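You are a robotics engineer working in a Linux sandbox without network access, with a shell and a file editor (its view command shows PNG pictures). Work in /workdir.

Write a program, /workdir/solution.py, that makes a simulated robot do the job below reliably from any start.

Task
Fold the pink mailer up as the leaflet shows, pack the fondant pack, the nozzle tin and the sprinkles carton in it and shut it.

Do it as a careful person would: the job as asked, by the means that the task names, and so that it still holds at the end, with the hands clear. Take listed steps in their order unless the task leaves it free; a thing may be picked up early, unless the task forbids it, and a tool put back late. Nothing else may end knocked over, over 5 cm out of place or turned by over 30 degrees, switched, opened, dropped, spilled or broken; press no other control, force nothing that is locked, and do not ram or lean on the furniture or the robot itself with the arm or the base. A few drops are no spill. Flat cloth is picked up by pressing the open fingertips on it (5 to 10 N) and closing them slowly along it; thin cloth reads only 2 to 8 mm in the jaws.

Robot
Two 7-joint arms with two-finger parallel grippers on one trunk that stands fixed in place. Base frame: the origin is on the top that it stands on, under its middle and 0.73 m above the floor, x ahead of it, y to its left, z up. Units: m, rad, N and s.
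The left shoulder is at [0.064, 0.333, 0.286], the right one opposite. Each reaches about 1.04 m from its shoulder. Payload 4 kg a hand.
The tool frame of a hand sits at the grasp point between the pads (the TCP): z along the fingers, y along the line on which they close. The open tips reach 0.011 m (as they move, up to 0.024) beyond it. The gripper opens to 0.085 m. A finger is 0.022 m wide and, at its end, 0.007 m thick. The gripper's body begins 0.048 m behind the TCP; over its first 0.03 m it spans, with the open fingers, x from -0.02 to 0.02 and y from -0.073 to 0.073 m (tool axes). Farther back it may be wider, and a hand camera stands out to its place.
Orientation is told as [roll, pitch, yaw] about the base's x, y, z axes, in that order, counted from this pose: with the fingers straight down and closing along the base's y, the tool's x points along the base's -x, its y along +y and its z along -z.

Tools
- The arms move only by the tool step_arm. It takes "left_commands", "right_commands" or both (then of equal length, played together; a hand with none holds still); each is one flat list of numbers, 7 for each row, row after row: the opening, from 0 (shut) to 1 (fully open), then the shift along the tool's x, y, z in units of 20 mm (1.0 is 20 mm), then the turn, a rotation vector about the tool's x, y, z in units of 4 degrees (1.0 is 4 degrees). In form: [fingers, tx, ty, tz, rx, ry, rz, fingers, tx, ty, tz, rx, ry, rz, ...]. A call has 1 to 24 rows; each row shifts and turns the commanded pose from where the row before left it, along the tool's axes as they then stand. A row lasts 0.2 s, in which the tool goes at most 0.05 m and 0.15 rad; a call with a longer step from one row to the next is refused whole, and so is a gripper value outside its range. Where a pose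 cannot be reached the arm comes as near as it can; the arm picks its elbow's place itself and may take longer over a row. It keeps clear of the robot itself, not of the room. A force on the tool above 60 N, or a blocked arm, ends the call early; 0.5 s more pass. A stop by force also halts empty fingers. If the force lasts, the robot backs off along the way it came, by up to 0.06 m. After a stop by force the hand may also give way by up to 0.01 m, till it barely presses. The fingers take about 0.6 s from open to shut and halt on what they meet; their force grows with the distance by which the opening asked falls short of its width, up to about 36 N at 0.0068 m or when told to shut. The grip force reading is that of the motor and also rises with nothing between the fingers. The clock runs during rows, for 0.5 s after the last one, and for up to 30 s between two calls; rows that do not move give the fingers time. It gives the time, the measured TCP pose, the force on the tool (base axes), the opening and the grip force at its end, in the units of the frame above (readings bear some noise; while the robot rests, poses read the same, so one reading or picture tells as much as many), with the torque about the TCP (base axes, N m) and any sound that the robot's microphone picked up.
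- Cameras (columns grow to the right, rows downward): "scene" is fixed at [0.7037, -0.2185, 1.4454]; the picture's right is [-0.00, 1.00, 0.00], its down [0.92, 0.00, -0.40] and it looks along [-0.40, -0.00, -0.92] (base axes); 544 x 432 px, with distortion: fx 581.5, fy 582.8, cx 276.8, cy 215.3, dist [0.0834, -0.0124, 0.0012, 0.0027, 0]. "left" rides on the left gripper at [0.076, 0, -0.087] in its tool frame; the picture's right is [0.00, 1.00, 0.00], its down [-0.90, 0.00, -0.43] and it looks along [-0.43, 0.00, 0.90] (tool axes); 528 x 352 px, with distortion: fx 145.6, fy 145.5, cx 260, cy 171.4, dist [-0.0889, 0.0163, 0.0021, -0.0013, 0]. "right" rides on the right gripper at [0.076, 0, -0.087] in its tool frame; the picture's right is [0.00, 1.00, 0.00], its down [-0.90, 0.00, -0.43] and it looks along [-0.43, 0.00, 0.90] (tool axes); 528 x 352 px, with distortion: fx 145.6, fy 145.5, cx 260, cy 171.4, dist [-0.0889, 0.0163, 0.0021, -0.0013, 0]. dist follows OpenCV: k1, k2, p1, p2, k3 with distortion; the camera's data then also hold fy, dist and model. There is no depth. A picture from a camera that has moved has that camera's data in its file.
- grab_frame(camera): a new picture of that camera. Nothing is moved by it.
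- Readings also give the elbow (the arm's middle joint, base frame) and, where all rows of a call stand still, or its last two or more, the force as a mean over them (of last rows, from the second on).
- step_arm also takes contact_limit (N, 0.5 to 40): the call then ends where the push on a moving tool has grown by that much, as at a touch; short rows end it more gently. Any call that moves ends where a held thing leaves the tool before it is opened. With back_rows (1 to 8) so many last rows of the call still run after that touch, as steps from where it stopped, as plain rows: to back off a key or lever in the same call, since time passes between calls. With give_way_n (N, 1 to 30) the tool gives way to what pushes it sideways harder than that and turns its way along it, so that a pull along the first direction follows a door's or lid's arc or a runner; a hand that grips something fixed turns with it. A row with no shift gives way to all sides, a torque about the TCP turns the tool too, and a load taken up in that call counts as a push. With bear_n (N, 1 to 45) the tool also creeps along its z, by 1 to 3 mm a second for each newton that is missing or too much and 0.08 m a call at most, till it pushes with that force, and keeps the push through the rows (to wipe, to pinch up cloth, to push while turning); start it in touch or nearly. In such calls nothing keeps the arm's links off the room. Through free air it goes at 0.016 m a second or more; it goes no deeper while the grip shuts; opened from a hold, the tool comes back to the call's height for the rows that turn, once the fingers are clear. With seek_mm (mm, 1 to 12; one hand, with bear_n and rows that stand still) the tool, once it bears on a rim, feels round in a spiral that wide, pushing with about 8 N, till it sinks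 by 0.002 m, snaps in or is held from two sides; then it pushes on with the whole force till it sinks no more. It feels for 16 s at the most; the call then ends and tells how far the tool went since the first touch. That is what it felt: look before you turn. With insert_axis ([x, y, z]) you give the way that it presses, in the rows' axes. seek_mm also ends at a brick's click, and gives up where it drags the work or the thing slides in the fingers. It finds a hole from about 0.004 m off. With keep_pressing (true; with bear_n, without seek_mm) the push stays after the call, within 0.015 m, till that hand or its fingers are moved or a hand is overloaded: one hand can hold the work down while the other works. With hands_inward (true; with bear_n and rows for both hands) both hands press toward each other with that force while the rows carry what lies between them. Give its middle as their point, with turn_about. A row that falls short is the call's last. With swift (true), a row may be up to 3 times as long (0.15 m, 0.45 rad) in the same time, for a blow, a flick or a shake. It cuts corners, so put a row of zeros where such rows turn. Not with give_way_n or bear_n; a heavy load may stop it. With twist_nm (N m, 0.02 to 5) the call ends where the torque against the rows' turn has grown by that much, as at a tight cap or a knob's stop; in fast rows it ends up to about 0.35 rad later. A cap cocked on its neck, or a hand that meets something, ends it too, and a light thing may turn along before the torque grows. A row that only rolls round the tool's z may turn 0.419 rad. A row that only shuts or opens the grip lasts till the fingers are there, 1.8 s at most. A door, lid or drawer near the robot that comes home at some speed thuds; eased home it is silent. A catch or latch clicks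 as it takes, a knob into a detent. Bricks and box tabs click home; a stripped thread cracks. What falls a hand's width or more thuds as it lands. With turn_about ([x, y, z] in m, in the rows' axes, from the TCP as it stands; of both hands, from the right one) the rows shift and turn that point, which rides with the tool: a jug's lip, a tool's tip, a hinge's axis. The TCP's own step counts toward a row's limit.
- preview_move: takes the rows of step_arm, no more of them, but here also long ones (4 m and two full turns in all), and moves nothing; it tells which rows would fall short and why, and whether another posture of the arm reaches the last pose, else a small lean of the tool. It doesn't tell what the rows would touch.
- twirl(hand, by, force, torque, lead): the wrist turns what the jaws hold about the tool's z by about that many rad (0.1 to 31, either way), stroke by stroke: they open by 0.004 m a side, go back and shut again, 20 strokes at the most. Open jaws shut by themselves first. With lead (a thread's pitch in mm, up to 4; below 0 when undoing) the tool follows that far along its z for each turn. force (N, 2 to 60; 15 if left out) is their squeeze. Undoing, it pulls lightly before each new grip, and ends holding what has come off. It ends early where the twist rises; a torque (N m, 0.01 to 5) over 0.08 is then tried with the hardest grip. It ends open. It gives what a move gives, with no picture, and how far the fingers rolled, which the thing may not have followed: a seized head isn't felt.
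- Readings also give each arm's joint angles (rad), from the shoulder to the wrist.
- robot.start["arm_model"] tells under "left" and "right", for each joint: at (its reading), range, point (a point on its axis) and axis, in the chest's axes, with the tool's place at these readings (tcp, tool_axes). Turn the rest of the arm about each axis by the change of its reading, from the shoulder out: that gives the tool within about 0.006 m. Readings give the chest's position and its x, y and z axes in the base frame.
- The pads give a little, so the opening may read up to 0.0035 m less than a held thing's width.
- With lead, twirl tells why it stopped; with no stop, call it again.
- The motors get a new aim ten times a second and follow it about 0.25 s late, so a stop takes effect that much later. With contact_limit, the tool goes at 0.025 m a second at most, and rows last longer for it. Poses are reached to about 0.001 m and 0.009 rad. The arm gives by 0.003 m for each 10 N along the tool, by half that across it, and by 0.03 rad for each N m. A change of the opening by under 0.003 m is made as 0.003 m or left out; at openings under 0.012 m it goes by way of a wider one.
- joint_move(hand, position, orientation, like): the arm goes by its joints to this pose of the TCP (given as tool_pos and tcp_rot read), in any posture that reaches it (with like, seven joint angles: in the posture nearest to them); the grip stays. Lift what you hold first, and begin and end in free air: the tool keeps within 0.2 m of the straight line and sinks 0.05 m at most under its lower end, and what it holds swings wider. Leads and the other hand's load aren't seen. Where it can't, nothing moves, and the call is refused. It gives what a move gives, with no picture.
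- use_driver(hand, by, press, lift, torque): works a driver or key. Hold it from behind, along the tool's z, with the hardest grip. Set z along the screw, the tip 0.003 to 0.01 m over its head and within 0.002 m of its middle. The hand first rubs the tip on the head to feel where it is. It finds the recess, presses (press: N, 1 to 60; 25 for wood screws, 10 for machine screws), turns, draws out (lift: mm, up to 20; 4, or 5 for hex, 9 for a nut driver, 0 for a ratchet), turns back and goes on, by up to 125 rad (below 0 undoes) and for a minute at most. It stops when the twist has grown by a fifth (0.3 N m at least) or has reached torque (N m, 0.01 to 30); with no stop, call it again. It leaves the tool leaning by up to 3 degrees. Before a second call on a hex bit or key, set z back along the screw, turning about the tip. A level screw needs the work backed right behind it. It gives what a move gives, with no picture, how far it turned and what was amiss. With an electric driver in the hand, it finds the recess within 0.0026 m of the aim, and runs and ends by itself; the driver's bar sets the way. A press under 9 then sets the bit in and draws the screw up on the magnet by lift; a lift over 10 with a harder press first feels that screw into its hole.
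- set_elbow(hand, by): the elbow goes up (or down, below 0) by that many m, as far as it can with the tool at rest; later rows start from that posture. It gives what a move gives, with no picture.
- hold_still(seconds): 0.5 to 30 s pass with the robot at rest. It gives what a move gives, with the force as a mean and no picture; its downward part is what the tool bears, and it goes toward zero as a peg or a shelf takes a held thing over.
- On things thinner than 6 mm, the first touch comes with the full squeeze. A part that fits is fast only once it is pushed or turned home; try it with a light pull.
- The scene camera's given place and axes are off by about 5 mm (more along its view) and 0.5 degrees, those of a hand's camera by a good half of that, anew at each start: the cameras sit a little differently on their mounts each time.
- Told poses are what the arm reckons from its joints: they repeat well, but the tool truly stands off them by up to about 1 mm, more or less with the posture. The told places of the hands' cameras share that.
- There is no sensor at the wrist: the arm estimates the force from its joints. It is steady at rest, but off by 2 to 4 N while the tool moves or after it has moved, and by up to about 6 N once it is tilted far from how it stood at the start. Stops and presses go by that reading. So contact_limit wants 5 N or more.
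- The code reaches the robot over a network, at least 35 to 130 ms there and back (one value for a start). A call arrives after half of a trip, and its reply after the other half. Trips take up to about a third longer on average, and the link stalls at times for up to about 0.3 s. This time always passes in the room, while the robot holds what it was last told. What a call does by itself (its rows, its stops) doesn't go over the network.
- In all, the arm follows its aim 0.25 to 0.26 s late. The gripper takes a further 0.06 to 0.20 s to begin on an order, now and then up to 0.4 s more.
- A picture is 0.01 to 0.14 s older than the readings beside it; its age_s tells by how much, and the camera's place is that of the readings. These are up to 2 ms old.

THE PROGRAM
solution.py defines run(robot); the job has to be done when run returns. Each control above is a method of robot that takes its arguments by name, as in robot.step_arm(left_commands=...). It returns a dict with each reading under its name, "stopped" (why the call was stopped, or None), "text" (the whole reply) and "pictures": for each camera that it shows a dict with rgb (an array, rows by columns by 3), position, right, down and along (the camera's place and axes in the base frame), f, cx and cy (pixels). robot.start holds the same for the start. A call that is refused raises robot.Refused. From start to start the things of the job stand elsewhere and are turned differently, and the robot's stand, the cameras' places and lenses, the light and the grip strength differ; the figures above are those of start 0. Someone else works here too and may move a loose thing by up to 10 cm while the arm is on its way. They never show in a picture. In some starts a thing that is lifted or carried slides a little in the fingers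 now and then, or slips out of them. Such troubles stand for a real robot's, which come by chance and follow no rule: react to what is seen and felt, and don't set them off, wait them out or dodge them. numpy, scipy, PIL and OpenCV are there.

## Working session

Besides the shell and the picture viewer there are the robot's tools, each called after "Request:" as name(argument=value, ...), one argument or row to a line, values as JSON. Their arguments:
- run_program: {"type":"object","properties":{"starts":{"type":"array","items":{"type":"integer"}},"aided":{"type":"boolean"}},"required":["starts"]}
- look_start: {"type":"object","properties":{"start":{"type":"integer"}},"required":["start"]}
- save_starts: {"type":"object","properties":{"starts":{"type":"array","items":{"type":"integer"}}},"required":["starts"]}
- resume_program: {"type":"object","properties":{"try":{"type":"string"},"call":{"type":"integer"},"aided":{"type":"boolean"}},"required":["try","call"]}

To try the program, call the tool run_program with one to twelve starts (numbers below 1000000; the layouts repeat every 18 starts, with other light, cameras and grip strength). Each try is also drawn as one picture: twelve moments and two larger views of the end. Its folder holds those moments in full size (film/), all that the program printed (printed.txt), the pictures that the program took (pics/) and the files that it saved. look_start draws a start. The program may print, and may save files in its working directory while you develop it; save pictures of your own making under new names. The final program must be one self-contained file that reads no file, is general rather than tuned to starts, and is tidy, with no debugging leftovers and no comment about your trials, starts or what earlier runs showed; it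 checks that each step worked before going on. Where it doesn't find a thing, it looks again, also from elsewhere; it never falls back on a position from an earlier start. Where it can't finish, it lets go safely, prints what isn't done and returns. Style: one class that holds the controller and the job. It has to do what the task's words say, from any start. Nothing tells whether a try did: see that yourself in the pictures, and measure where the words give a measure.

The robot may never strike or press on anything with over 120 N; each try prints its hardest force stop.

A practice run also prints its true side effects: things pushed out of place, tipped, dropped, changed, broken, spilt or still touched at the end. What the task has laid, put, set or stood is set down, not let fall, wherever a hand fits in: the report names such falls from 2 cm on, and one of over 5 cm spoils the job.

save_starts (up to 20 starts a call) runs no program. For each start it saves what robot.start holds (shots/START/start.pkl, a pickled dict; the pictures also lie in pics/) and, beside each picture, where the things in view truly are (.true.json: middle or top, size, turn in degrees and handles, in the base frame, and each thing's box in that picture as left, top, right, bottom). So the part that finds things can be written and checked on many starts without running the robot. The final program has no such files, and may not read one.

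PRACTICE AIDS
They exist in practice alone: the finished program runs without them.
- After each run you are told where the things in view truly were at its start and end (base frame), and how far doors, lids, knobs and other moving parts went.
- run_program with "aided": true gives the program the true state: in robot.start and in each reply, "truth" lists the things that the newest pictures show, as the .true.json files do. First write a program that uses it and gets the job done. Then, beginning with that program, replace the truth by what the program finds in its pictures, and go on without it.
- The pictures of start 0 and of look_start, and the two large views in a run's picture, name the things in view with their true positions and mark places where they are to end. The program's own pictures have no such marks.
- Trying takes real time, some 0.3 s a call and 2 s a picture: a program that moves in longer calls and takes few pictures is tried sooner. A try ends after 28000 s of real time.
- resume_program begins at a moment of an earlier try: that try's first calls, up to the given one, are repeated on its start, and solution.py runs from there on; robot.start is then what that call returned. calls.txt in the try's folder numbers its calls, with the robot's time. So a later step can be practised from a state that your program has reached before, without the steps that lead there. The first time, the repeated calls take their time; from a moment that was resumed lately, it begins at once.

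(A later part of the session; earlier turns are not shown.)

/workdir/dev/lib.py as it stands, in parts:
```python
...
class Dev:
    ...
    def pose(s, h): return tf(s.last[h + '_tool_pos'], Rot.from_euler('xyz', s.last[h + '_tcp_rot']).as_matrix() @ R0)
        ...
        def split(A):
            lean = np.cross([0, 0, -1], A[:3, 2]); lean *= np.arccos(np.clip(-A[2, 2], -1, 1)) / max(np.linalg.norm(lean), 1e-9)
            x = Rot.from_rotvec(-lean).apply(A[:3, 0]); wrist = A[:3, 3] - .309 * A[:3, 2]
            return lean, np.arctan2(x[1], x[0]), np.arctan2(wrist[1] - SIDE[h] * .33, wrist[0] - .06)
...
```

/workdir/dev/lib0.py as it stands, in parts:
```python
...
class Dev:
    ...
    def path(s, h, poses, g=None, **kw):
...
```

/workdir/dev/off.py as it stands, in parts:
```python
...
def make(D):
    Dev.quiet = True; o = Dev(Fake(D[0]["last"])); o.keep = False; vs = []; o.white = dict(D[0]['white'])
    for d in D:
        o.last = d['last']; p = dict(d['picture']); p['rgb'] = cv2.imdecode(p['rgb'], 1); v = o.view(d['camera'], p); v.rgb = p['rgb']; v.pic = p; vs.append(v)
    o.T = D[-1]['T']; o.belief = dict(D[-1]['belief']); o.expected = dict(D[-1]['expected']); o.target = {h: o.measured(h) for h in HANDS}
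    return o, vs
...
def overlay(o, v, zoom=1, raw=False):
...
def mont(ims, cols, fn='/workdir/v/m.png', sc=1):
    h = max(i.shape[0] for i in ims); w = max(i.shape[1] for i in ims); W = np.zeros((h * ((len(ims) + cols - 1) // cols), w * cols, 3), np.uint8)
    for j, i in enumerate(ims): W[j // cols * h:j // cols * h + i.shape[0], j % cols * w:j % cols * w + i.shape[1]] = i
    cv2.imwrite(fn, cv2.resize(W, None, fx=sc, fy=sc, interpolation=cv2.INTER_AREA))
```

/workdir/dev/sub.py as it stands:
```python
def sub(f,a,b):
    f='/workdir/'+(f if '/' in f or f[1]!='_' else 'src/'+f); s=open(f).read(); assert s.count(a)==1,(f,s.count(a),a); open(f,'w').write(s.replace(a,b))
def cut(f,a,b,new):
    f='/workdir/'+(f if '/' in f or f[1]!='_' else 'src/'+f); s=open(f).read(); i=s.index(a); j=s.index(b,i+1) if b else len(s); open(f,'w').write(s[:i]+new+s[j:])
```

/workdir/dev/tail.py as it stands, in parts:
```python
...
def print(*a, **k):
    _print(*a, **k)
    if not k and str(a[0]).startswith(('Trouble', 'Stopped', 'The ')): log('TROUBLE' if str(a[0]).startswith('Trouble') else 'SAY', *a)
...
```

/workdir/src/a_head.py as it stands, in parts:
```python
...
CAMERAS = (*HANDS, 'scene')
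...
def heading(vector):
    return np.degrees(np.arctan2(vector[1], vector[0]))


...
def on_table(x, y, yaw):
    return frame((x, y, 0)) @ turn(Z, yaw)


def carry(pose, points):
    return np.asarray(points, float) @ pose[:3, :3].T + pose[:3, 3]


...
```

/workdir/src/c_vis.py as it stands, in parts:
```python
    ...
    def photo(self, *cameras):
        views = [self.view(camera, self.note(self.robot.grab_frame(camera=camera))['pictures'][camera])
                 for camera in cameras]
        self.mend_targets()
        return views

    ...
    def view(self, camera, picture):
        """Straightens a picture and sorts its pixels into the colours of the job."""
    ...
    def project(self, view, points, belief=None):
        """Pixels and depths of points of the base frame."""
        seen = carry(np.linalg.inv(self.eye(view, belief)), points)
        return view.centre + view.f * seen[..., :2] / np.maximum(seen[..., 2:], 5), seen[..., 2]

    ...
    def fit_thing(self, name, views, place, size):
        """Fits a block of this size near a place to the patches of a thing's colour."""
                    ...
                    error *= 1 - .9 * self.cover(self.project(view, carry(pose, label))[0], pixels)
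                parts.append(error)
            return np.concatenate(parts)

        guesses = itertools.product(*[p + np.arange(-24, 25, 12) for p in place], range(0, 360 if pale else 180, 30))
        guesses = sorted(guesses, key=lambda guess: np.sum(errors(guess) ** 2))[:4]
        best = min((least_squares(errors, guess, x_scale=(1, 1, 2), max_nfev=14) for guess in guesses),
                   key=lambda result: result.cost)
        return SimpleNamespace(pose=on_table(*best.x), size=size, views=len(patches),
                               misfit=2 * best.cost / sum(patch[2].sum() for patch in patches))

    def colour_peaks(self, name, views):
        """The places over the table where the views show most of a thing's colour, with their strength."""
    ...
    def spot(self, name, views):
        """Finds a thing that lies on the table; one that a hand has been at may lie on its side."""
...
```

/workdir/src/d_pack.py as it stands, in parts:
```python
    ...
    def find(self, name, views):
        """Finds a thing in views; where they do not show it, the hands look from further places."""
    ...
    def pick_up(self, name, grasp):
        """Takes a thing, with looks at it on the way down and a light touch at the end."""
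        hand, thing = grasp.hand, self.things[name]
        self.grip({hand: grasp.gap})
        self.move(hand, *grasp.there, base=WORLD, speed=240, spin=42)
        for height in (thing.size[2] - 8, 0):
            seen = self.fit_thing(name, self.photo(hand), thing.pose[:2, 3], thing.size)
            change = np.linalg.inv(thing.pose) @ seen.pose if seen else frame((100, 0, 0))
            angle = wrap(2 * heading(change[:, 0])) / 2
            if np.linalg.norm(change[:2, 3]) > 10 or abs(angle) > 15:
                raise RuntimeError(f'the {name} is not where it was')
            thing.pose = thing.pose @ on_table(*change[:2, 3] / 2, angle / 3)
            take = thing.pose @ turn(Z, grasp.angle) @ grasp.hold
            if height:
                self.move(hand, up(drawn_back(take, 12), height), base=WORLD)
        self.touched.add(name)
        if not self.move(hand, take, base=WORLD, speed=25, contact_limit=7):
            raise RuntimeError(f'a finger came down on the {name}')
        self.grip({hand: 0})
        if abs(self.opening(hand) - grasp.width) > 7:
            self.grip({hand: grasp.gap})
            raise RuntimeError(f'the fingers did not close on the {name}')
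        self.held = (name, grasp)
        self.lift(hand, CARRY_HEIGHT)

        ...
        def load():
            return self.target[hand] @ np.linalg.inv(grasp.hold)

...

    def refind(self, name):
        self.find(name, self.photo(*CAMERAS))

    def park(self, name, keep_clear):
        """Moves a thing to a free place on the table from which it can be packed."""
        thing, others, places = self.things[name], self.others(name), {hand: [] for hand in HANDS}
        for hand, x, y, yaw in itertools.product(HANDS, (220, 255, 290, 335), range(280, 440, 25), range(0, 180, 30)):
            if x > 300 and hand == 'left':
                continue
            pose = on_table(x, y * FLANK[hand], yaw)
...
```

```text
truly, at the start (base frame, m): pink mailer middle [0.206, -0.105, 0.002], turned 100.0 degrees; fondant pack middle [0.231, -0.495, 0.012], turned 49.0 degrees; pink mailer inside top [0.202, -0.105, 0.003], turned 100.0 degrees; nozzle tin middle [0.033, 0.204, 0.011], turned -58.0 degrees; sprinkles carton middle [0.288, 0.183, 0.013], turned 27.0 degrees; pink mailer left front ear middle [0.31, -0.213, 0.002], turned to -0.0 degrees (shut 90.0, open 0.0); pink mailer left inner wall middle [0.24, -0.298, 0.002], turned to 0.0 degrees (shut 90.0, open 0.0); pink mailer left wall top middle [0.234, -0.267, 0.002], turned to 0.0 degrees (shut 90.0, open 0.0); pink mailer left outer wall middle [0.229, -0.235, 0.002], turned to -0.0 degrees (shut 90.0, open 0.0); pink mailer front wall middle [0.29, -0.09, 0.002], turned to 0.0 degrees (shut 90.0, open 0.0); pink mailer left back ear middle [0.145, -0.242, 0.002], turned to 0.0 degrees (shut 90.0, open 0.0); pink mailer right front ear middle [0.267, 0.033, 0.002], turned to -0.0 degrees (shut 90.0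, open 0.0); pink mailer back wall middle [0.121, -0.12, 0.002], turned to -0.0 degrees (shut 90.0, open 0.0)
truly, at the end (base frame, m): pink mailer left wall top middle [0.163, -0.189, 0.059], turned to 92.7 degrees (shut 90.0, open 0.0); pink mailer left outer wall middle [0.163, -0.193, 0.031], turned to 89.5 degrees (shut 90.0, open 0.0); pink mailer left lid wing middle [0.164, -0.182, 0.039], turned to 88.5 degrees (shut 90.0, open 0.0); pink mailer left inner wall middle [0.163, -0.186, 0.031], turned to 87.0 degrees (shut 90.0, open 0.0); pink mailer tuck flap middle [0.219, -0.09, 0.035], turned to 91.3 degrees (shut 90.0, open 0.0); pink mailer front wall middle [0.222, -0.09, 0.03], turned to 89.1 degrees (shut 90.0, open 0.0); pink mailer lid middle [0.165, -0.089, 0.06], turned to 88.3 degrees (shut 90.0, open 0.0); pink mailer right wall top middle [0.166, 0.011, 0.06], turned to 88.8 degrees (shut 90.0, open 0.0); pink mailer right outer wall middle [0.166, 0.014, 0.031], turned to 89.5 degrees (shut 90.0, open 0.0); pink mailer right lid wing middle [0.167, 0.003, 0.039], turned to 88.5 degrees (shut 90.0, open 0.0)
truly, parts that move: pink mailer left front ear turns from 90 (shut) to 0 (open) degrees: -0 at the start, -0.9 to 151.6 on the way, 89.5 at the end; pink mailer left inner wall turns from 90 (shut) to 0 (open) degrees: 0 at the start, -0.1 to 154.4 on the way, 87 at the end; pink mailer left wall top turns from 90 (shut) to 0 (open) degrees: 0 at the start, -0.1 to 95 on the way, 92.7 at the end; pink mailer left outer wall turns from 90 (shut) to 0 (open) degrees: -0 at the start, -0.1 to 90.6 on the way, 89.5 at the end; pink mailer front wall turns from 90 (shut) to 0 (open) degrees: 0 at the start, 0 to 140.2 on the way, 89.1 at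 the end; pink mailer left back ear turns from 90 (shut) to 0 (open) degrees: 0 at the start, 0 to 149.9 on the way, 89.5 at the end; pink mailer right front ear turns from 90 (shut) to 0 (open) degrees: -0 at the start, -11.1 to 150.3 on the way, 89.5 at the end; pink mailer back wall turns from 90 (shut) to 0 (open) degrees: -0 at the start, -0 to 91.3 on the way, 91.3 at the end
Trouble while packing the fondant pack: the fondant pack is not where it was.
The mailer is folded, packed and shut.

start 107: the program ran to its end; ended at 812 s after 506 calls; force stops 0; side effects: none; picture: runs/075_start107/film.png
truly, at the start (base frame, m): pink mailer middle [0.253, -0.153, 0.002], turned 80.0 degrees; fondant pack middle [0.082, -0.568, 0.012], turned -22.0 degrees; pink mailer inside top [0.249, -0.152, 0.003], turned 80.0 degrees; nozzle tin middle [0.193, 0.161, 0.011], turned -140.0 degrees; sprinkles carton middle [0.089, 0.131, 0.013], turned -6.0 degrees; pink mailer right front ear middle [0.358, -0.045, 0.002], turned to -0.0 degrees (shut 90.0, open 0.0); pink mailer right wall top middle [0.282, 0.009, 0.002], turned to 0.0 degrees (shut 90.0, open 0.0); pink mailer right outer wall middle [0.276, -0.023, 0.002], turned to -0.0 degrees (shut 90.0, open 0.0); pink mailer right inner wall middle [0.288, 0.04, 0.002], turned to 0.0 degrees (shut 90.0, open 0.0); pink mailer front wall middle [0.337, -0.168, 0.002], turned to 0.0 degrees (shut 90.0, open 0.0); pink mailer right back ear middle [0.192, -0.015, 0.002], turned to 0.0 degrees (shut 90.0, open 0.0); pink mailer back wall middle [0.168, -0.138, 0.002], turned to -0.0 degrees (shut 90.0, open 0.0); pink mailer right lid wing middle [0.105, -0.012, 0.002], turned to 0.0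 degrees (shut 90.0, open 0.0); pink mailer left front ear middle [0.314, -0.291, 0.002], turned to -0.0 degrees (shut 90.0, open 0.0); pink mailer left outer wall middle [0.229, -0.284, 0.002], turned to -0.0 degrees (shut 90.0, open 0.0); pink mailer lid middle [0.086, -0.123, 0.002], turned to -0.0 degrees (shut 90.0, open 0.0)
truly, at the end (base frame, m): pink mailer left wall top middle [0.168, -0.191, 0.06], turned to 87.6 degrees (shut 90.0, open 0.0); pink mailer left outer wall middle [0.168, -0.194, 0.031], turned to 89.5 degrees (shut 90.0, open 0.0); pink mailer left lid wing middle [0.169, -0.183, 0.037], turned to 88.5 degrees (shut 90.0, open 0.0); pink mailer left inner wall middle [0.168, -0.187, 0.031], turned to 92.1 degrees (shut 90.0, open 0.0); pink mailer front wall middle [0.227, -0.092, 0.03], turned to 89.1 degrees (shut 90.0, open 0.0); pink mailer tuck flap middle [0.224, -0.092, 0.032], turned to 90.0 degrees (shut 90.0, open 0.0); pink mailer lid middle [0.17, -0.091, 0.059], turned to 89.6 degrees (shut 90.0, open 0.0); pink mailer back wall middle [0.114, -0.09, 0.031], turned to 91.3 degrees (shut 90.0, open 0.0); pink mailer right wall top middle [0.172, 0.009, 0.06], turned to 89.7 degrees (shut 90.0, open 0.0); pink mailer right outer wall middle [0.172, 0.013, 0.031], turned to 89.5 degrees (shut 90.0, open 0.0); pink mailer right inner wall middle [0.172, 0.006, 0.031], turned to 90.2 degrees (shut 90.0, open 0.0); pink mailer right lid wing middle [0.172, 0.002, 0.037], turned to 88.3 degrees (shut 90.0, open 0.0)
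truly, parts that move: pink mailer right front ear turns from 90 (shut) to 0 (open) degrees: -0 at the start, -0.8 to 151.3 on the way, 89.5 at the end; pink mailer right wall top turns from 90 (shut) to 0 (open) degrees: 0 at the start, 0 to 91.7 on the way, 89.7 at the end; pink mailer right outer wall turns from 90 (shut) to 0 (open) degrees: -0 at the start, -0.1 to 90.5 on the way, 89.5 at the end; pink mailer right inner wall turns from 90 (shut) to 0 (open) degrees: 0 at the start, 0 to 154.3 on the way, 90.2 at the end; pink mailer front wall turns from 90 (shut) to 0 (open) degrees: 0 at the start, 0 to 140 on the way, 89.1 at the end; pink mailer right back ear turns from 90 (shut) to 0 (open) degrees: 0 at the start, 0 to 151.1 on the way, 89.5 at the end; pink mailer back wall turns from 90 (shut) to 0 (open) degrees: -0 at the start, -0 to 91.3 on the way, 91.3 at the end; pink mailer right lid wing turns from 90 (shut) to 0 (open) degrees: 0 at the start, 0 to 94.2 on the way, 88.3 at the end
The mailer is folded, packed and shut.

start 108: the program ran to its end; ended at 809 s after 510 calls; force stops 0; side effects: none; picture: runs/075_start108/film.png
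truly, at the start (base frame, m): pink mailer middle [0.159, -0.081, 0.002], turned 68.0 degrees; fondant pack middle [0.109, -0.622, 0.012], turned -168.0 degrees; pink mailer inside top [0.155, -0.08, 0.003], turned 68.0 degrees; nozzle tin middle [0.305, 0.212, 0.011], turned 64.0 degrees; sprinkles carton middle [0.006, 0.182, 0.013], turned -155.0 degrees; pink mailer right front ear middle [0.284, 0.002, 0.002], turned to -0.0 degrees (shut 90.0, open 0.0); pink mailer front wall middle [0.238, -0.114, 0.002], turned to 0.0 degrees (shut 90.0, open 0.0); pink mailer right outer wall middle [0.209, 0.041, 0.002], turned to -0.0 degrees (shut 90.0, open 0.0); pink mailer right wall top middle [0.221, 0.071, 0.002], turned to 0.0 degrees (shut 90.0, open 0.0); pink mailer right inner wall middle [0.233, 0.101, 0.002], turned to 0.0 degrees (shut 90.0, open 0.0); pink mailer right back ear middle [0.128, 0.066, 0.002], turned to 0.0 degrees (shut 90.0, open 0.0); pink mailer left front ear middle [0.19, -0.229, 0.002], turned to -0.0 degrees (shut 90.0, open 0.0); pink mailer back wall middle [0.08, -0.049, 0.002], turned to -0.0 degrees (shut 90.0, open 0.0); pink mailer left outer wall middle [0.109, -0.204, 0.002], turned to -0.0 degrees (shut 90.0, open 0.0); pink mailer left wall top middle [0.097, -0.234, 0.002], turned to 0.0 degrees (shut 90.0, open 0.0); pink mailer right lid wing middle [0.044, 0.088, 0.002], turned to 0.0 degrees (shut 90.0, open 0.0)
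truly, at the end (base frame, m): pink mailer left wall top middle [0.17, -0.191, 0.059], turned to 93.1 degrees (shut 90.0, open 0.0); pink mailer left outer wall middle [0.17, -0.195, 0.031], turned to 89.6 degrees (shut 90.0, open 0.0); pink mailer left lid wing middle [0.17, -0.184, 0.038], turned to 88.0 degrees (shut 90.0, open 0.0); pink mailer left inner wall middle [0.17, -0.188, 0.031], turned to 87.0 degrees (shut 90.0, open 0.0); pink mailer front wall middle [0.228, -0.092, 0.03], turned to 89.7 degrees (shut 90.0, open 0.0); pink mailer tuck flap middle [0.225, -0.092, 0.033], turned to 89.7 degrees (shut 90.0, open 0.0); pink mailer lid middle [0.171, -0.091, 0.059], turned to 89.9 degrees (shut 90.0, open 0.0); pink mailer back wall middle [0.115, -0.09, 0.031], turned to 90.7 degrees (shut 90.0, open 0.0); pink mailer right wall top middle [0.173, 0.009, 0.06], turned to 87.6 degrees (shut 90.0, open 0.0); pink mailer right outer wall middle [0.173, 0.012, 0.031], turned to 89.6 degrees (shut 90.0, open 0.0); pink mailer right inner wall middle [0.173, 0.006, 0.031], turned to 92.6 degrees (shut 90.0, open 0.0); pink mailer right lid wing middle [0.173, 0.002, 0.038], turned to 87.9 degrees (shut 90.0, open 0.0)
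truly, parts that move: pink mailer right front ear turns from 90 (shut) to 0 (open) degrees: -0 at the start, -0.7 to 151.5 on the way, 89.5 at the end; pink mailer front wall turns from 90 (shut) to 0 (open) degrees: 0 at the start, 0 to 140 on the way, 89.7 at the end; pink mailer right outer wall turns from 90 (shut) to 0 (open) degrees: -0 at the start, -0.1 to 90.6 on the way, 89.6 at the end; pink mailer right wall top turns from 90 (shut) to 0 (open) degrees: 0 at the start, 0 to 90.6 on the way, 87.6 at the end; pink mailer right inner wall turns from 90 (shut) to 0 (open) degrees: 0 at the start, 0 to 154.3 on the way, 92.6 at the end; pink mailer right back ear turns from 90 (shut) to 0 (open) degrees: 0 at the start, 0 to 149.8 on the way, 89.5 at the end; pink mailer left front ear turns from 90 (shut) to 0 (open) degrees: -0 at the start, -10.7 to 152.3 on the way, 89.5 at the end; pink mailer back wall turns from 90 (shut) to 0 (open) degrees: -0 at the start, -0 to 91.3 on the way, 90.7 at the end
The mailer is folded, packed and shut.

start 109: the program ran to its end; ended at 824 s after 498 calls; force stops 0; side effects: none; picture: runs/075_start109/film.png
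truly, at the start (base frame, m): pink mailer middle [0.18, -0.076, 0.002], turned 121.0 degrees; fondant pack middle [0.189, -0.457, 0.012], turned -60.0 degrees; pink mailer inside top [0.177, -0.078, 0.003], turned 121.0 degrees; nozzle tin middle [0.237, 0.309, 0.011], turned 133.0 degrees; sprinkles carton middle [0.215, 0.18, 0.013], turned 107.0 degrees; pink mailer front wall middle [0.253, -0.032, 0.002], turned to 0.0 degrees (shut 90.0, open 0.0); pink mailer left inner wall middle [0.281, -0.244, 0.002], turned to 0.0 degrees (shut 90.0, open 0.0); pink mailer left front ear middle [0.317, -0.139, 0.002], turned to -0.0 degrees (shut 90.0, open 0.0); pink mailer left wall top middle [0.265, -0.217, 0.002], turned to 0.0 degrees (shut 90.0, open 0.0); pink mailer right front ear middle [0.188, 0.075, 0.002], turned to -0.0 degrees (shut 90.0, open 0.0); pink mailer left outer wall middle [0.248, -0.189, 0.002], turned to -0.0 degrees (shut 90.0, open 0.0)
truly, at the end (base frame, m): pink mailer left wall top middle [0.165, -0.191, 0.059], turned to 92.0 degrees (shut 90.0, open 0.0); pink mailer left outer wall middle [0.165, -0.194, 0.031], turned to 89.6 degrees (shut 90.0, open 0.0); pink mailer left lid wing middle [0.165, -0.183, 0.037], turned to 88.1 degrees (shut 90.0, open 0.0); pink mailer left inner wall middle [0.165, -0.187, 0.031], turned to 88.0 degrees (shut 90.0, open 0.0); pink mailer front wall middle [0.223, -0.091, 0.03], turned to 89.1 degrees (shut 90.0, open 0.0); pink mailer tuck flap middle [0.22, -0.091, 0.031], turned to 89.6 degrees (shut 90.0, open 0.0); pink mailer lid middle [0.166, -0.09, 0.058], turned to 90.0 degrees (shut 90.0, open 0.0); pink mailer back wall middle [0.11, -0.09, 0.031], turned to 91.3 degrees (shut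 90.0, open 0.0); pink mailer right wall top middle [0.167, 0.01, 0.059], turned to 91.3 degrees (shut 90.0, open 0.0); pink mailer right outer wall middle [0.167, 0.013, 0.031], turned to 89.6 degrees (shut 90.0, open 0.0); pink mailer right inner wall middle [0.167, 0.006, 0.031], turned to 88.9 degrees (shut 90.0, open 0.0); pink mailer right lid wing middle [0.167, 0.002, 0.037], turned to 88.0 degrees (shut 90.0, open 0.0)
truly, parts that move: pink mailer front wall turns from 90 (shut) to 0 (open) degrees: 0 at the start, 0 to 142.5 on the way, 89.1 at the end; pink mailer left inner wall turns from 90 (shut) to 0 (open) degrees: 0 at the start, 0 to 154.3 on the way, 88 at the end; pink mailer left front ear turns from 90 (shut) to 0 (open) degrees: -0 at the start, -16.8 to 152.4 on the way, 89.5 at the end; pink mailer left wall top turns from 90 (shut) to 0 (open) degrees: 0 at the start, 0 to 95.1 on the way, 92 at the end; pink mailer right front ear turns from 90 (shut) to 0 (open) degrees: -0 at the start, -16.8 to 152.7 on the way, 89.5 at the end; pink mailer left outer wall turns from 90 (shut) to 0 (open) degrees: -0 at the start, -0.1 to 90.6 on the way, 89.6 at the end; pink mailer left back ear turns from 90 (shut) to 0 (open) degrees: 0 at the start, 0 to 150.2 on the way, 89.5 at the end; pink mailer left lid wing turns from 90 (shut) to 0 (open) degrees: 0 at the start, -0.1 to 93.5 on the way, 88.1 at the end
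The mailer is folded, packed and shut.

start 110: the program ran to its end; ended at 798 s after 493 calls; force stops 0; side effects: none; picture: runs/075_start110/film.png
truly, at the start (base frame, m): pink mailer middle [0.237, -0.083, 0.002], turned 91.0 degrees; fondant pack middle [0.224, -0.478, 0.012], turned 23.0 degrees; pink mailer inside top [0.233, -0.083, 0.003], turned 91.0 degrees; nozzle tin middle [0.321, 0.142, 0.011], turned -121.0 degrees; sprinkles carton middle [0.111, 0.137, 0.013], turned -138.0 degrees; pink mailer left front ear middle [0.324, -0.206, 0.002], turned to -0.0 degrees (shut 90.0, open 0.0); pink mailer left inner wall middle [0.242, -0.279, 0.002], turned to 0.0 degrees (shut 90.0, open 0.0); pink mailer left wall top middle [0.241, -0.247, 0.002], turned to 0.0 degrees (shut 90.0, open 0.0); pink mailer left outer wall middle [0.24, -0.215, 0.002], turned to -0.0 degrees (shut 90.0, open 0.0); pink mailer right front ear middle [0.318, 0.044, 0.002], turned to -0.0 degrees (shut 90.0, open 0.0); pink mailer front wall middle [0.322, -0.081, 0.002], turned to 0.0 degrees (shut 90.0, open 0.0); pink mailer left back ear middle [0.156, -0.209, 0.002], turned to 0.0 degrees (shut 90.0, open 0.0)
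truly, at the end (base frame, m): pink mailer left wall top middle [0.168, -0.189, 0.059], turned to 93.1 degrees (shut 90.0, open 0.0); pink mailer left outer wall middle [0.168, -0.192, 0.031], turned to 89.6 degrees (shut 90.0, open 0.0); pink mailer left lid wing middle [0.168, -0.182, 0.037], turned to 87.7 degrees (shut 90.0, open 0.0); pink mailer left inner wall middle [0.168, -0.186, 0.031], turned to 87.3 degrees (shut 90.0, open 0.0); pink mailer front wall middle [0.226, -0.09, 0.03], turned to 89.1 degrees (shut 90.0, open 0.0); pink mailer tuck flap middle [0.223, -0.09, 0.032], turned to 89.8 degrees (shut 90.0, open 0.0); pink mailer lid middle [0.169, -0.089, 0.058], turned to 89.8 degrees (shut 90.0, open 0.0); pink mailer back wall middle [0.113, -0.088, 0.031], turned to 91.3 degrees (shut 90.0, open 0.0); pink mailer right wall top middle [0.17, 0.011, 0.06], turned to 89.9 degrees (shut 90.0, open 0.0); pink mailer right outer wall middle [0.17, 0.015, 0.031], turned to 89.6 degrees (shut 90.0, open 0.0); pink mailer right inner wall middle [0.17, 0.008, 0.031], turned to 90.5 degrees (shut 90.0, open 0.0); pink mailer right lid wing middle [0.17, 0.004, 0.037], turned to 87.7 degrees (shut 90.0, open 0.0)
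truly, parts that move: pink mailer left front ear turns from 90 (shut) to 0 (open) degrees: -0 at the start, -11 to 151.5 on the way, 89.5 at the end; pink mailer left inner wall turns from 90 (shut) to 0 (open) degrees: 0 at the start, 0 to 154.3 on the way, 87.3 at the end; pink mailer left wall top turns from 90 (shut) to 0 (open) degrees: 0 at the start, 0 to 95 on the way, 93.1 at the end; pink mailer left outer wall turns from 90 (shut) to 0 (open) degrees: -0 at the start, -0.1 to 90.6 on the way, 89.6 at the end; pink mailer right front ear turns from 90 (shut) to 0 (open) degrees: -0 at the start, -11 to 151.7 on the way, 89.5 at the end; pink mailer front wall turns from 90 (shut) to 0 (open) degrees: 0 at the start, 0 to 140.1 on the way, 89.1 at the end; pink mailer left back ear turns from 90 (shut) to 0 (open) degrees: 0 at the start, 0 to 150.4 on the way, 89.5 at the end; pink mailer right inner wall turns from 90 (shut) to 0 (open) degrees: 0 at the start, 0 to 154.2 on the way, 90.5 at the end
The mailer is folded, packed and shut.

start 113: the program ran to its end; ended at 835 s after 518 calls; force stops 0; side effects: none; picture: runs/075_start113/film.png
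truly, at the start (base frame, m): pink mailer middle [0.169, 0.113, 0.002], turned -80.0 degrees; fondant pack middle [0.0, 0.55, 0.012], turned -140.0 degrees; pink mailer inside top [0.173, 0.113, 0.003], turned -80.0 degrees; nozzle tin middle [0.107, -0.192, 0.011], turned 125.0 degrees; sprinkles carton middle [0.282, -0.186, 0.013], turned 33.0 degrees; leaflet middle [0.482, 0.548, 0.133], turned -92.0 degrees; pink mailer right lid wing middle [0.357, 0.031, 0.002], turned to 0.0 degrees (shut 90.0, open 0.0); pink mailer lid middle [0.336, 0.143, 0.002], turned to -0.0 degrees (shut 90.0, open 0.0); pink mailer right back ear middle [0.274, 0.005, 0.002], turned to 0.0 degrees (shut 90.0, open 0.0); pink mailer tuck flap middle [0.415, 0.157, 0.002], turned to -0.0 degrees (shut 90.0, open 0.0); pink mailer back wall middle [0.253, 0.128, 0.002], turned to -0.0 degrees (shut 90.0, open 0.0); pink mailer right outer wall middle [0.192, -0.018, 0.002], turned to -0.0 degrees (shut 90.0, open 0.0); pink mailer right wall top middle [0.198, -0.05, 0.002], turned to 0.0 degrees (shut 90.0, open 0.0); pink mailer right inner wall middle [0.204, -0.081, 0.002], turned to 0.0 degrees (shut 90.0, open 0.0); pink mailer left lid wing middle [0.316, 0.254, 0.002], turned to 0.0 degrees (shut 90.0, open 0.0); pink mailer left back ear middle [0.23, 0.25, 0.002], turned to 0.0 degrees (shut 90.0, open 0.0)
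truly, at the end (base frame, m): pink mailer left wall top middle [0.163, -0.19, 0.06], turned to 90.6 degrees (shut 90.0, open 0.0); leaflet middle [0.482, 0.548, 0.133], turned -92.0 degrees; pink mailer left outer wall middle [0.163, -0.193, 0.031], turned to 89.6 degrees (shut 90.0, open 0.0); pink mailer left lid wing middle [0.164, -0.183, 0.038], turned to 87.7 degrees (shut 90.0, open 0.0); pink mailer left inner wall middle [0.163, -0.187, 0.031], turned to 89.9 degrees (shut 90.0, open 0.0); pink mailer tuck flap middle [0.219, -0.091, 0.033], turned to 90.5 degrees (shut 90.0, open 0.0); pink mailer front wall middle [0.222, -0.091, 0.03], turned to 89.2 degrees (shut 90.0, open 0.0); pink mailer lid middle [0.165, -0.09, 0.059], turned to 89.0 degrees (shut 90.0, open 0.0); pink mailer back wall middle [0.109, -0.089, 0.031], turned to 91.2 degrees (shut 90.0, open 0.0); pink mailer right wall top middle [0.167, 0.01, 0.06], turned to 89.2 degrees (shut 90.0, open 0.0); pink mailer right outer wall middle [0.167, 0.014, 0.031], turned to 89.6 degrees (shut 90.0, open 0.0); pink mailer right inner wall middle [0.167, 0.007, 0.031], turned to 91.2 degrees (shut 90.0, open 0.0); pink mailer right lid wing middle [0.168, 0.003, 0.038], turned to 87.7 degrees (shut 90.0, open 0.0)
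truly, parts that move: pink mailer right lid wing turns from 90 (shut) to 0 (open) degrees: 0 at the start, -0.5 to 94.1 on the way, 87.7 at the end; pink mailer lid turns from 90 (shut) to 0 (open) degrees: -0 at the start, -0.2 to 89 on the way, 89 at the end; pink mailer right back ear turns from 90 (shut) to 0 (open) degrees: 0 at the start, 0 to 150.7 on the way, 89.5 at the end; pink mailer tuck flap turns from 90 (shut) to 0 (open) degrees: -0 at the start, -0 to 112.9 on the way, 90.5 at the end; pink mailer back wall turns from 90 (shut) to 0 (open) degrees: -0 at the start, -0 to 91.3 on the way, 91.2 at the end; pink mailer right outer wall turns from 90 (shut) to 0 (open) degrees: -0 at the start, -0.1 to 90.5 on the way, 89.6 at the end; pink mailer right wall top turns from 90 (shut) to 0 (open) degrees: 0 at the start, 0 to 92.8 on the way, 89.2 at the end; pink mailer right inner wall turns from 90 (shut) to 0 (open) degrees: 0 at the start, 0 to 154.4 on the way, 91.2 at the end
The mailer is folded, packed and shut.
```

```bash
cd /workdir; cp solution.py dev/plain_075.py; ls runs/075_start102; ls runs/075_start102/pics | tail -30 | tr '\n' ' '; tail -32 runs/075_start102/calls.txt | cut -c1-160
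```

```text
calls.txt
film
film.png
pics
printed.txt
solution.py
559_left.json 559_left.png 561_left.json 561_left.png 562_right.json 562_right.png 563_scene.json 563_scene.png 567_right.json 567_right.png 572_left.json 572_left.png 573_right.json 573_right.png 574_scene.json 574_scene.png 577_left.json 577_left.png 579_left.json 579_left.png 581_left.json 581_left.png 585_left.json 585_left.png 586_right.json 586_right.png 587_scene.json 587_scene.png 591_right.json 591_right.png 525 847.0 s grab_frame
526 849.0 s preview_move
527 849.1 s preview_move
528 852.9 s step_arm
529 853.0 s grab_frame
530 855.0 s step_arm
531 857.3 s step_arm
532 861.1 s step_arm
533 864.9 s step_arm
534 865.0 s grab_frame
535 865.2 s grab_frame
536 865.4 s grab_frame
537 869.4 s step_arm
538 873.6 s step_arm
539 873.7 s grab_frame
540 876.0 s step_arm
541 876.1 s grab_frame
542 878.4 s step_arm
543 878.5 s grab_frame
544 883.2 s step_arm
545 884.8 s joint_move
546 887.0 s step_arm
547 887.1 s grab_frame
548 887.3 s grab_frame
549 887.5 s grab_frame
550 889.2 s preview_move
551 889.3 s preview_move
552 893.1 s step_arm
553 893.2 s grab_frame
554 895.4 s step_arm
555 897.6 s step_arm
556 901.5 s step_arm
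```

View /workdir/runs/075_start102/film.png

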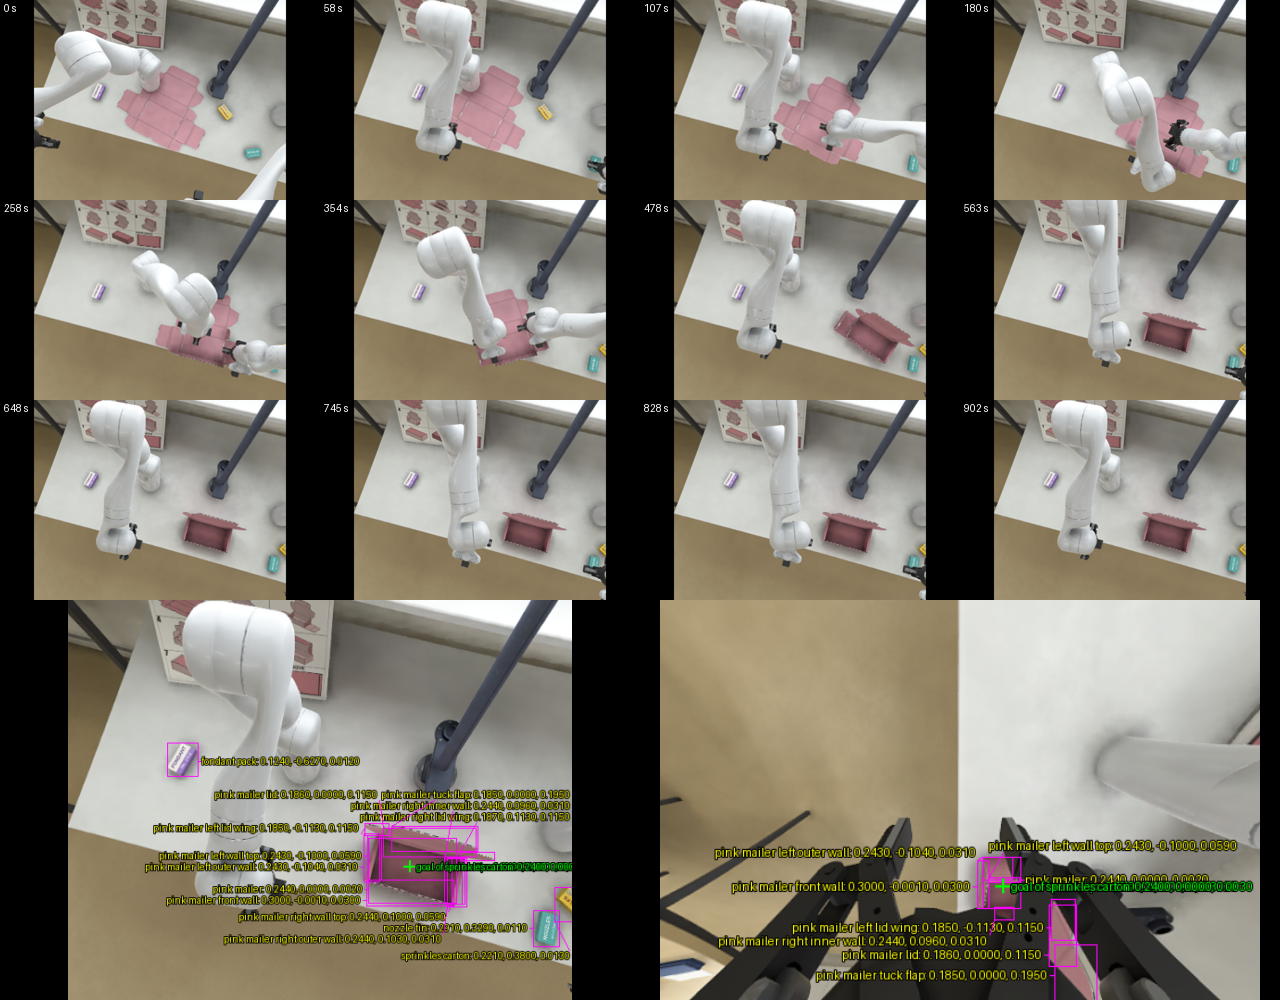

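```bash
cd /workdir; cat runs/075_start102/pics/591_right.json | cut -c1-900; python3 - <<'E'
import cv2, numpy as np
p='/workdir/runs/075_start102/pics/'
ims=[cv2.imread(p+n+'.png') for n in ('586_right','587_scene','591_right')]
h=max(i.shape[0] for i in ims)
cv2.imwrite('/workdir/v/m.png',np.hstack([cv2.copyMakeBorder(i,0,h-i.shape[0],0,0,0) for i in ims]))
E
ls runs/075_start102/pics | grep png | head -30 | tr '\n' ' '
```

```text
{"position": [0.0362, -0.5822, 0.1583], "right": [0.1822, 0.9833, -0.0036], "down": [0.8214, -0.1502, 0.5503], "along": [0.5405, -0.1032, -0.835], "f": 145.6, "cx": 260.0, "cy": 171.4, "fy": 145.5, "dist": [-0.0889, 0.0163, 0.0021, -0.0013, 0], "model": "radial", "age_s": 0.02}
000_left.png 000_right.png 000_scene.png 004_left.png 005_right.png 008_left.png 009_right.png 011_left.png 012_right.png 016_left.png 017_right.png 018_scene.png 025_left.png 027_left.png 049_left.png 051_left.png 067_left.png 068_right.png 074_left.png 075_right.png 077_left.png 078_right.png 084_left.png 085_right.png 088_left.png 089_right.png 094_left.png 095_right.png 100_left.png 101_right.png 
```

View /workdir/v/m.png

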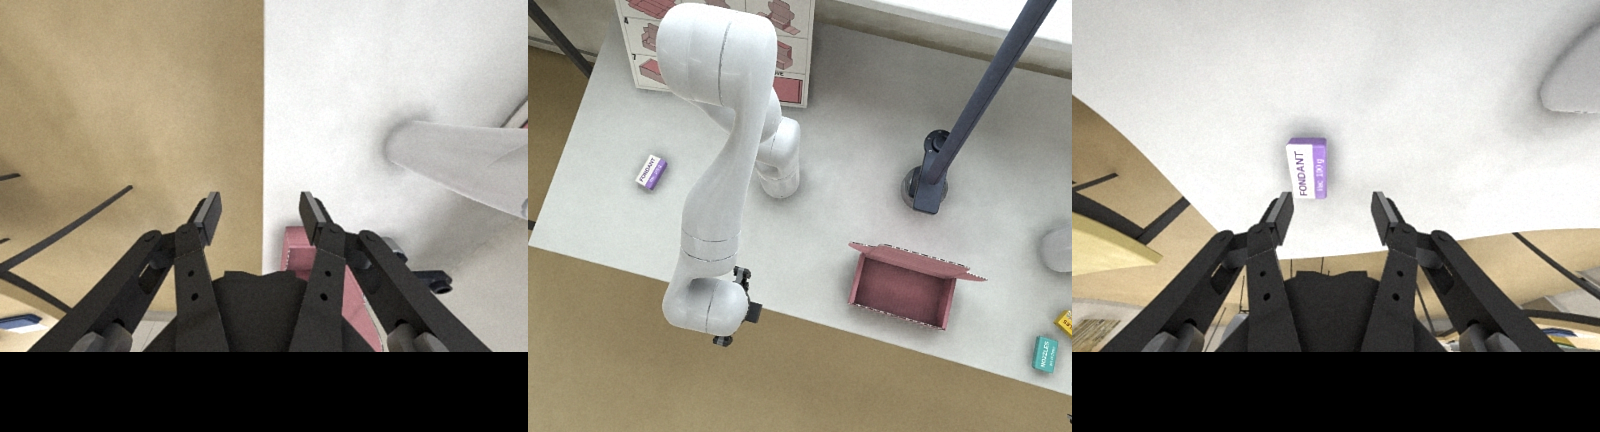

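```bash
cd /workdir; cat > /tmp/e4.py <<'E'
import sys; sys.path.insert(0,'dev')
from sub import *
sub('c_vis.py','''        return SimpleNamespace(pose=on_table(*best.x), size=size, views=len(patches),
''','''        return SimpleNamespace(pose=on_table(*best.x), size=size, close_views=[],
''')
sub('d_pack.py','''            seen = self.fit_thing(name, self.photo(hand), thing.pose[:2, 3], thing.size)
''','''            views = self.photo(hand)
            seen = self.fit_thing(name, views, thing.pose[:2, 3], thing.size)
''')
sub('d_pack.py','''                raise RuntimeError(f'the {name} is not where it was')
''','''                thing.close_views = views
                raise RuntimeError(f'the {name} is not where it was')
''')
sub('d_pack.py','''    def refind(self, name):
        self.find(name, self.photo(*CAMERAS))
''','''    def refind(self, name):
        """Finds a thing again. A close view that showed it to be out of place tells more than views from afar."""
        views, self.things[name].close_views = self.things[name].close_views, []
        thing = self.spot(name, views) if views else None
        if thing:
            self.things[name] = thing
        else:
            self.find(name, views + self.photo(*CAMERAS))
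''')
E
python3 /tmp/e4.py; grep -n "\.views" src/*.py dev/tail.py dev/kin.py | head; cat > /tmp/t2.py <<'E'
exec(open('/workdir/dev/off.py').read())
D=load('074_start82',[99]); o,_=make(D); o.touched=set()
for k in o.belief:
    if isinstance(k,tuple) and k[0] in CAMERAS: o.belief[k]=0.
o.white={c:np.zeros(2) for c in CAMERAS}
o.behind_arms=lambda v: np.zeros(v.pink.shape,bool)
def V(n):
    p=json.load(open(f'/workdir/runs/075_start102/pics/{n}.json')); p['rgb']=cv2.imread(f'/workdir/runs/075_start102/pics/{n}.png')[...,::-1]
    o.view(n.split('_')[1],p); return o.view(n.split('_')[1],p)
import os
ns=sorted(f[:-4] for f in os.listdir('/workdir/runs/075_start102/pics') if f.endswith('png'))
for n in ns[-40:]:
    if 'left' in n: continue
    t=o.spot('fondant pack',[V(n)]); print(n, t and (t.pose[:2,3],round(heading(t.pose[:,0])),round(t.misfit,2)))
E
python3 /tmp/t2.py
```

```text
503_right (array([ 125.4, -629. ]), 167, np.float64(0.19))
504_scene (array([ 125.8, -625. ]), 167, np.float64(0.08))
516_right None
517_scene (array([ 126.1, -625. ]), 168, np.float64(0.08))
521_right (array([ 124.1, -625.7]), 167, np.float64(0.15))
527_right (array([ 125.1, -629.9]), 167, np.float64(0.15))
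528_scene (array([ 125.7, -624.9]), 167, np.float64(0.07))
540_right None
541_scene (array([ 126., -625.]), 167, np.float64(0.08))
545_right (array([ 124.2, -626.6]), 167, np.float64(0.12))
551_right (array([ 125.2, -629.2]), 168, np.float64(0.16))
552_scene (array([ 126., -625.]), 167, np.float64(0.08))
562_right None
563_scene (array([ 126.1, -624.9]), 167, np.float64(0.07))
567_right (array([ 124. , -625.1]), 169, np.float64(0.2))
573_right (array([ 125.1, -629.7]), 168, np.float64(0.15))
574_scene (array([ 126.1, -625. ]), 167, np.float64(0.08))
586_right None
587_scene (array([ 126. , -624.9]), 167, np.float64(0.08))
591_right (array([ 124.1, -625.7]), 166, np.float64(0.17))
```

```bash
cd /workdir; cat > /tmp/t3.py <<'E'
exec(open('/workdir/dev/off.py').read())
D=load('074_start82',[99]); o,_=make(D); o.touched=set()
for k in o.belief:
    if isinstance(k,tuple) and k[0] in CAMERAS: o.belief[k]=0.
o.white={c:np.zeros(2) for c in CAMERAS}
def V(n):
    p=json.load(open(f'/workdir/runs/075_start102/pics/{n}.json')); p['rgb']=cv2.imread(f'/workdir/runs/075_start102/pics/{n}.png')[...,::-1]
    o.view(n.split('_')[1],p); v=o.view(n.split('_')[1],p); v.rgb=p['rgb']; v.pic=p; return v
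vs=[V(n) for n in ('585_left','586_right','587_scene')]
for s in (vs[2:],vs):
    print(o.colour_peaks('fondant pack',s)); t=o.spot('fondant pack',s); print(t and (t.pose[:2,3],round(heading(t.pose[:,0])),round(t.misfit,2)))
im=[overlay(o,v) for v in vs[1:]]
for i,v in zip(im,vs[1:]):
    for p in o.project(v,carry(on_table(124,-627,168),np.array(list(itertools.product((-.5,.5),(-.5,.5),(0,1))))*(75,42,24)))[0]: cv2.circle(i,tuple(int(x) for x in p),1,(0,0,255),-1)
mont(im,2)
E
python3 /tmp/t3.py
```

```text
[(np.float64(0.24663504557328686), (np.float64(135.0), np.float64(-610.0)))]
(array([ 132.2, -596.7]), -13, np.float64(0.02))
[(np.float64(0.24663504557328686), (np.float64(135.0), np.float64(-610.0)))]
(array([ 132.2, -596.7]), -13, np.float64(0.02))
```

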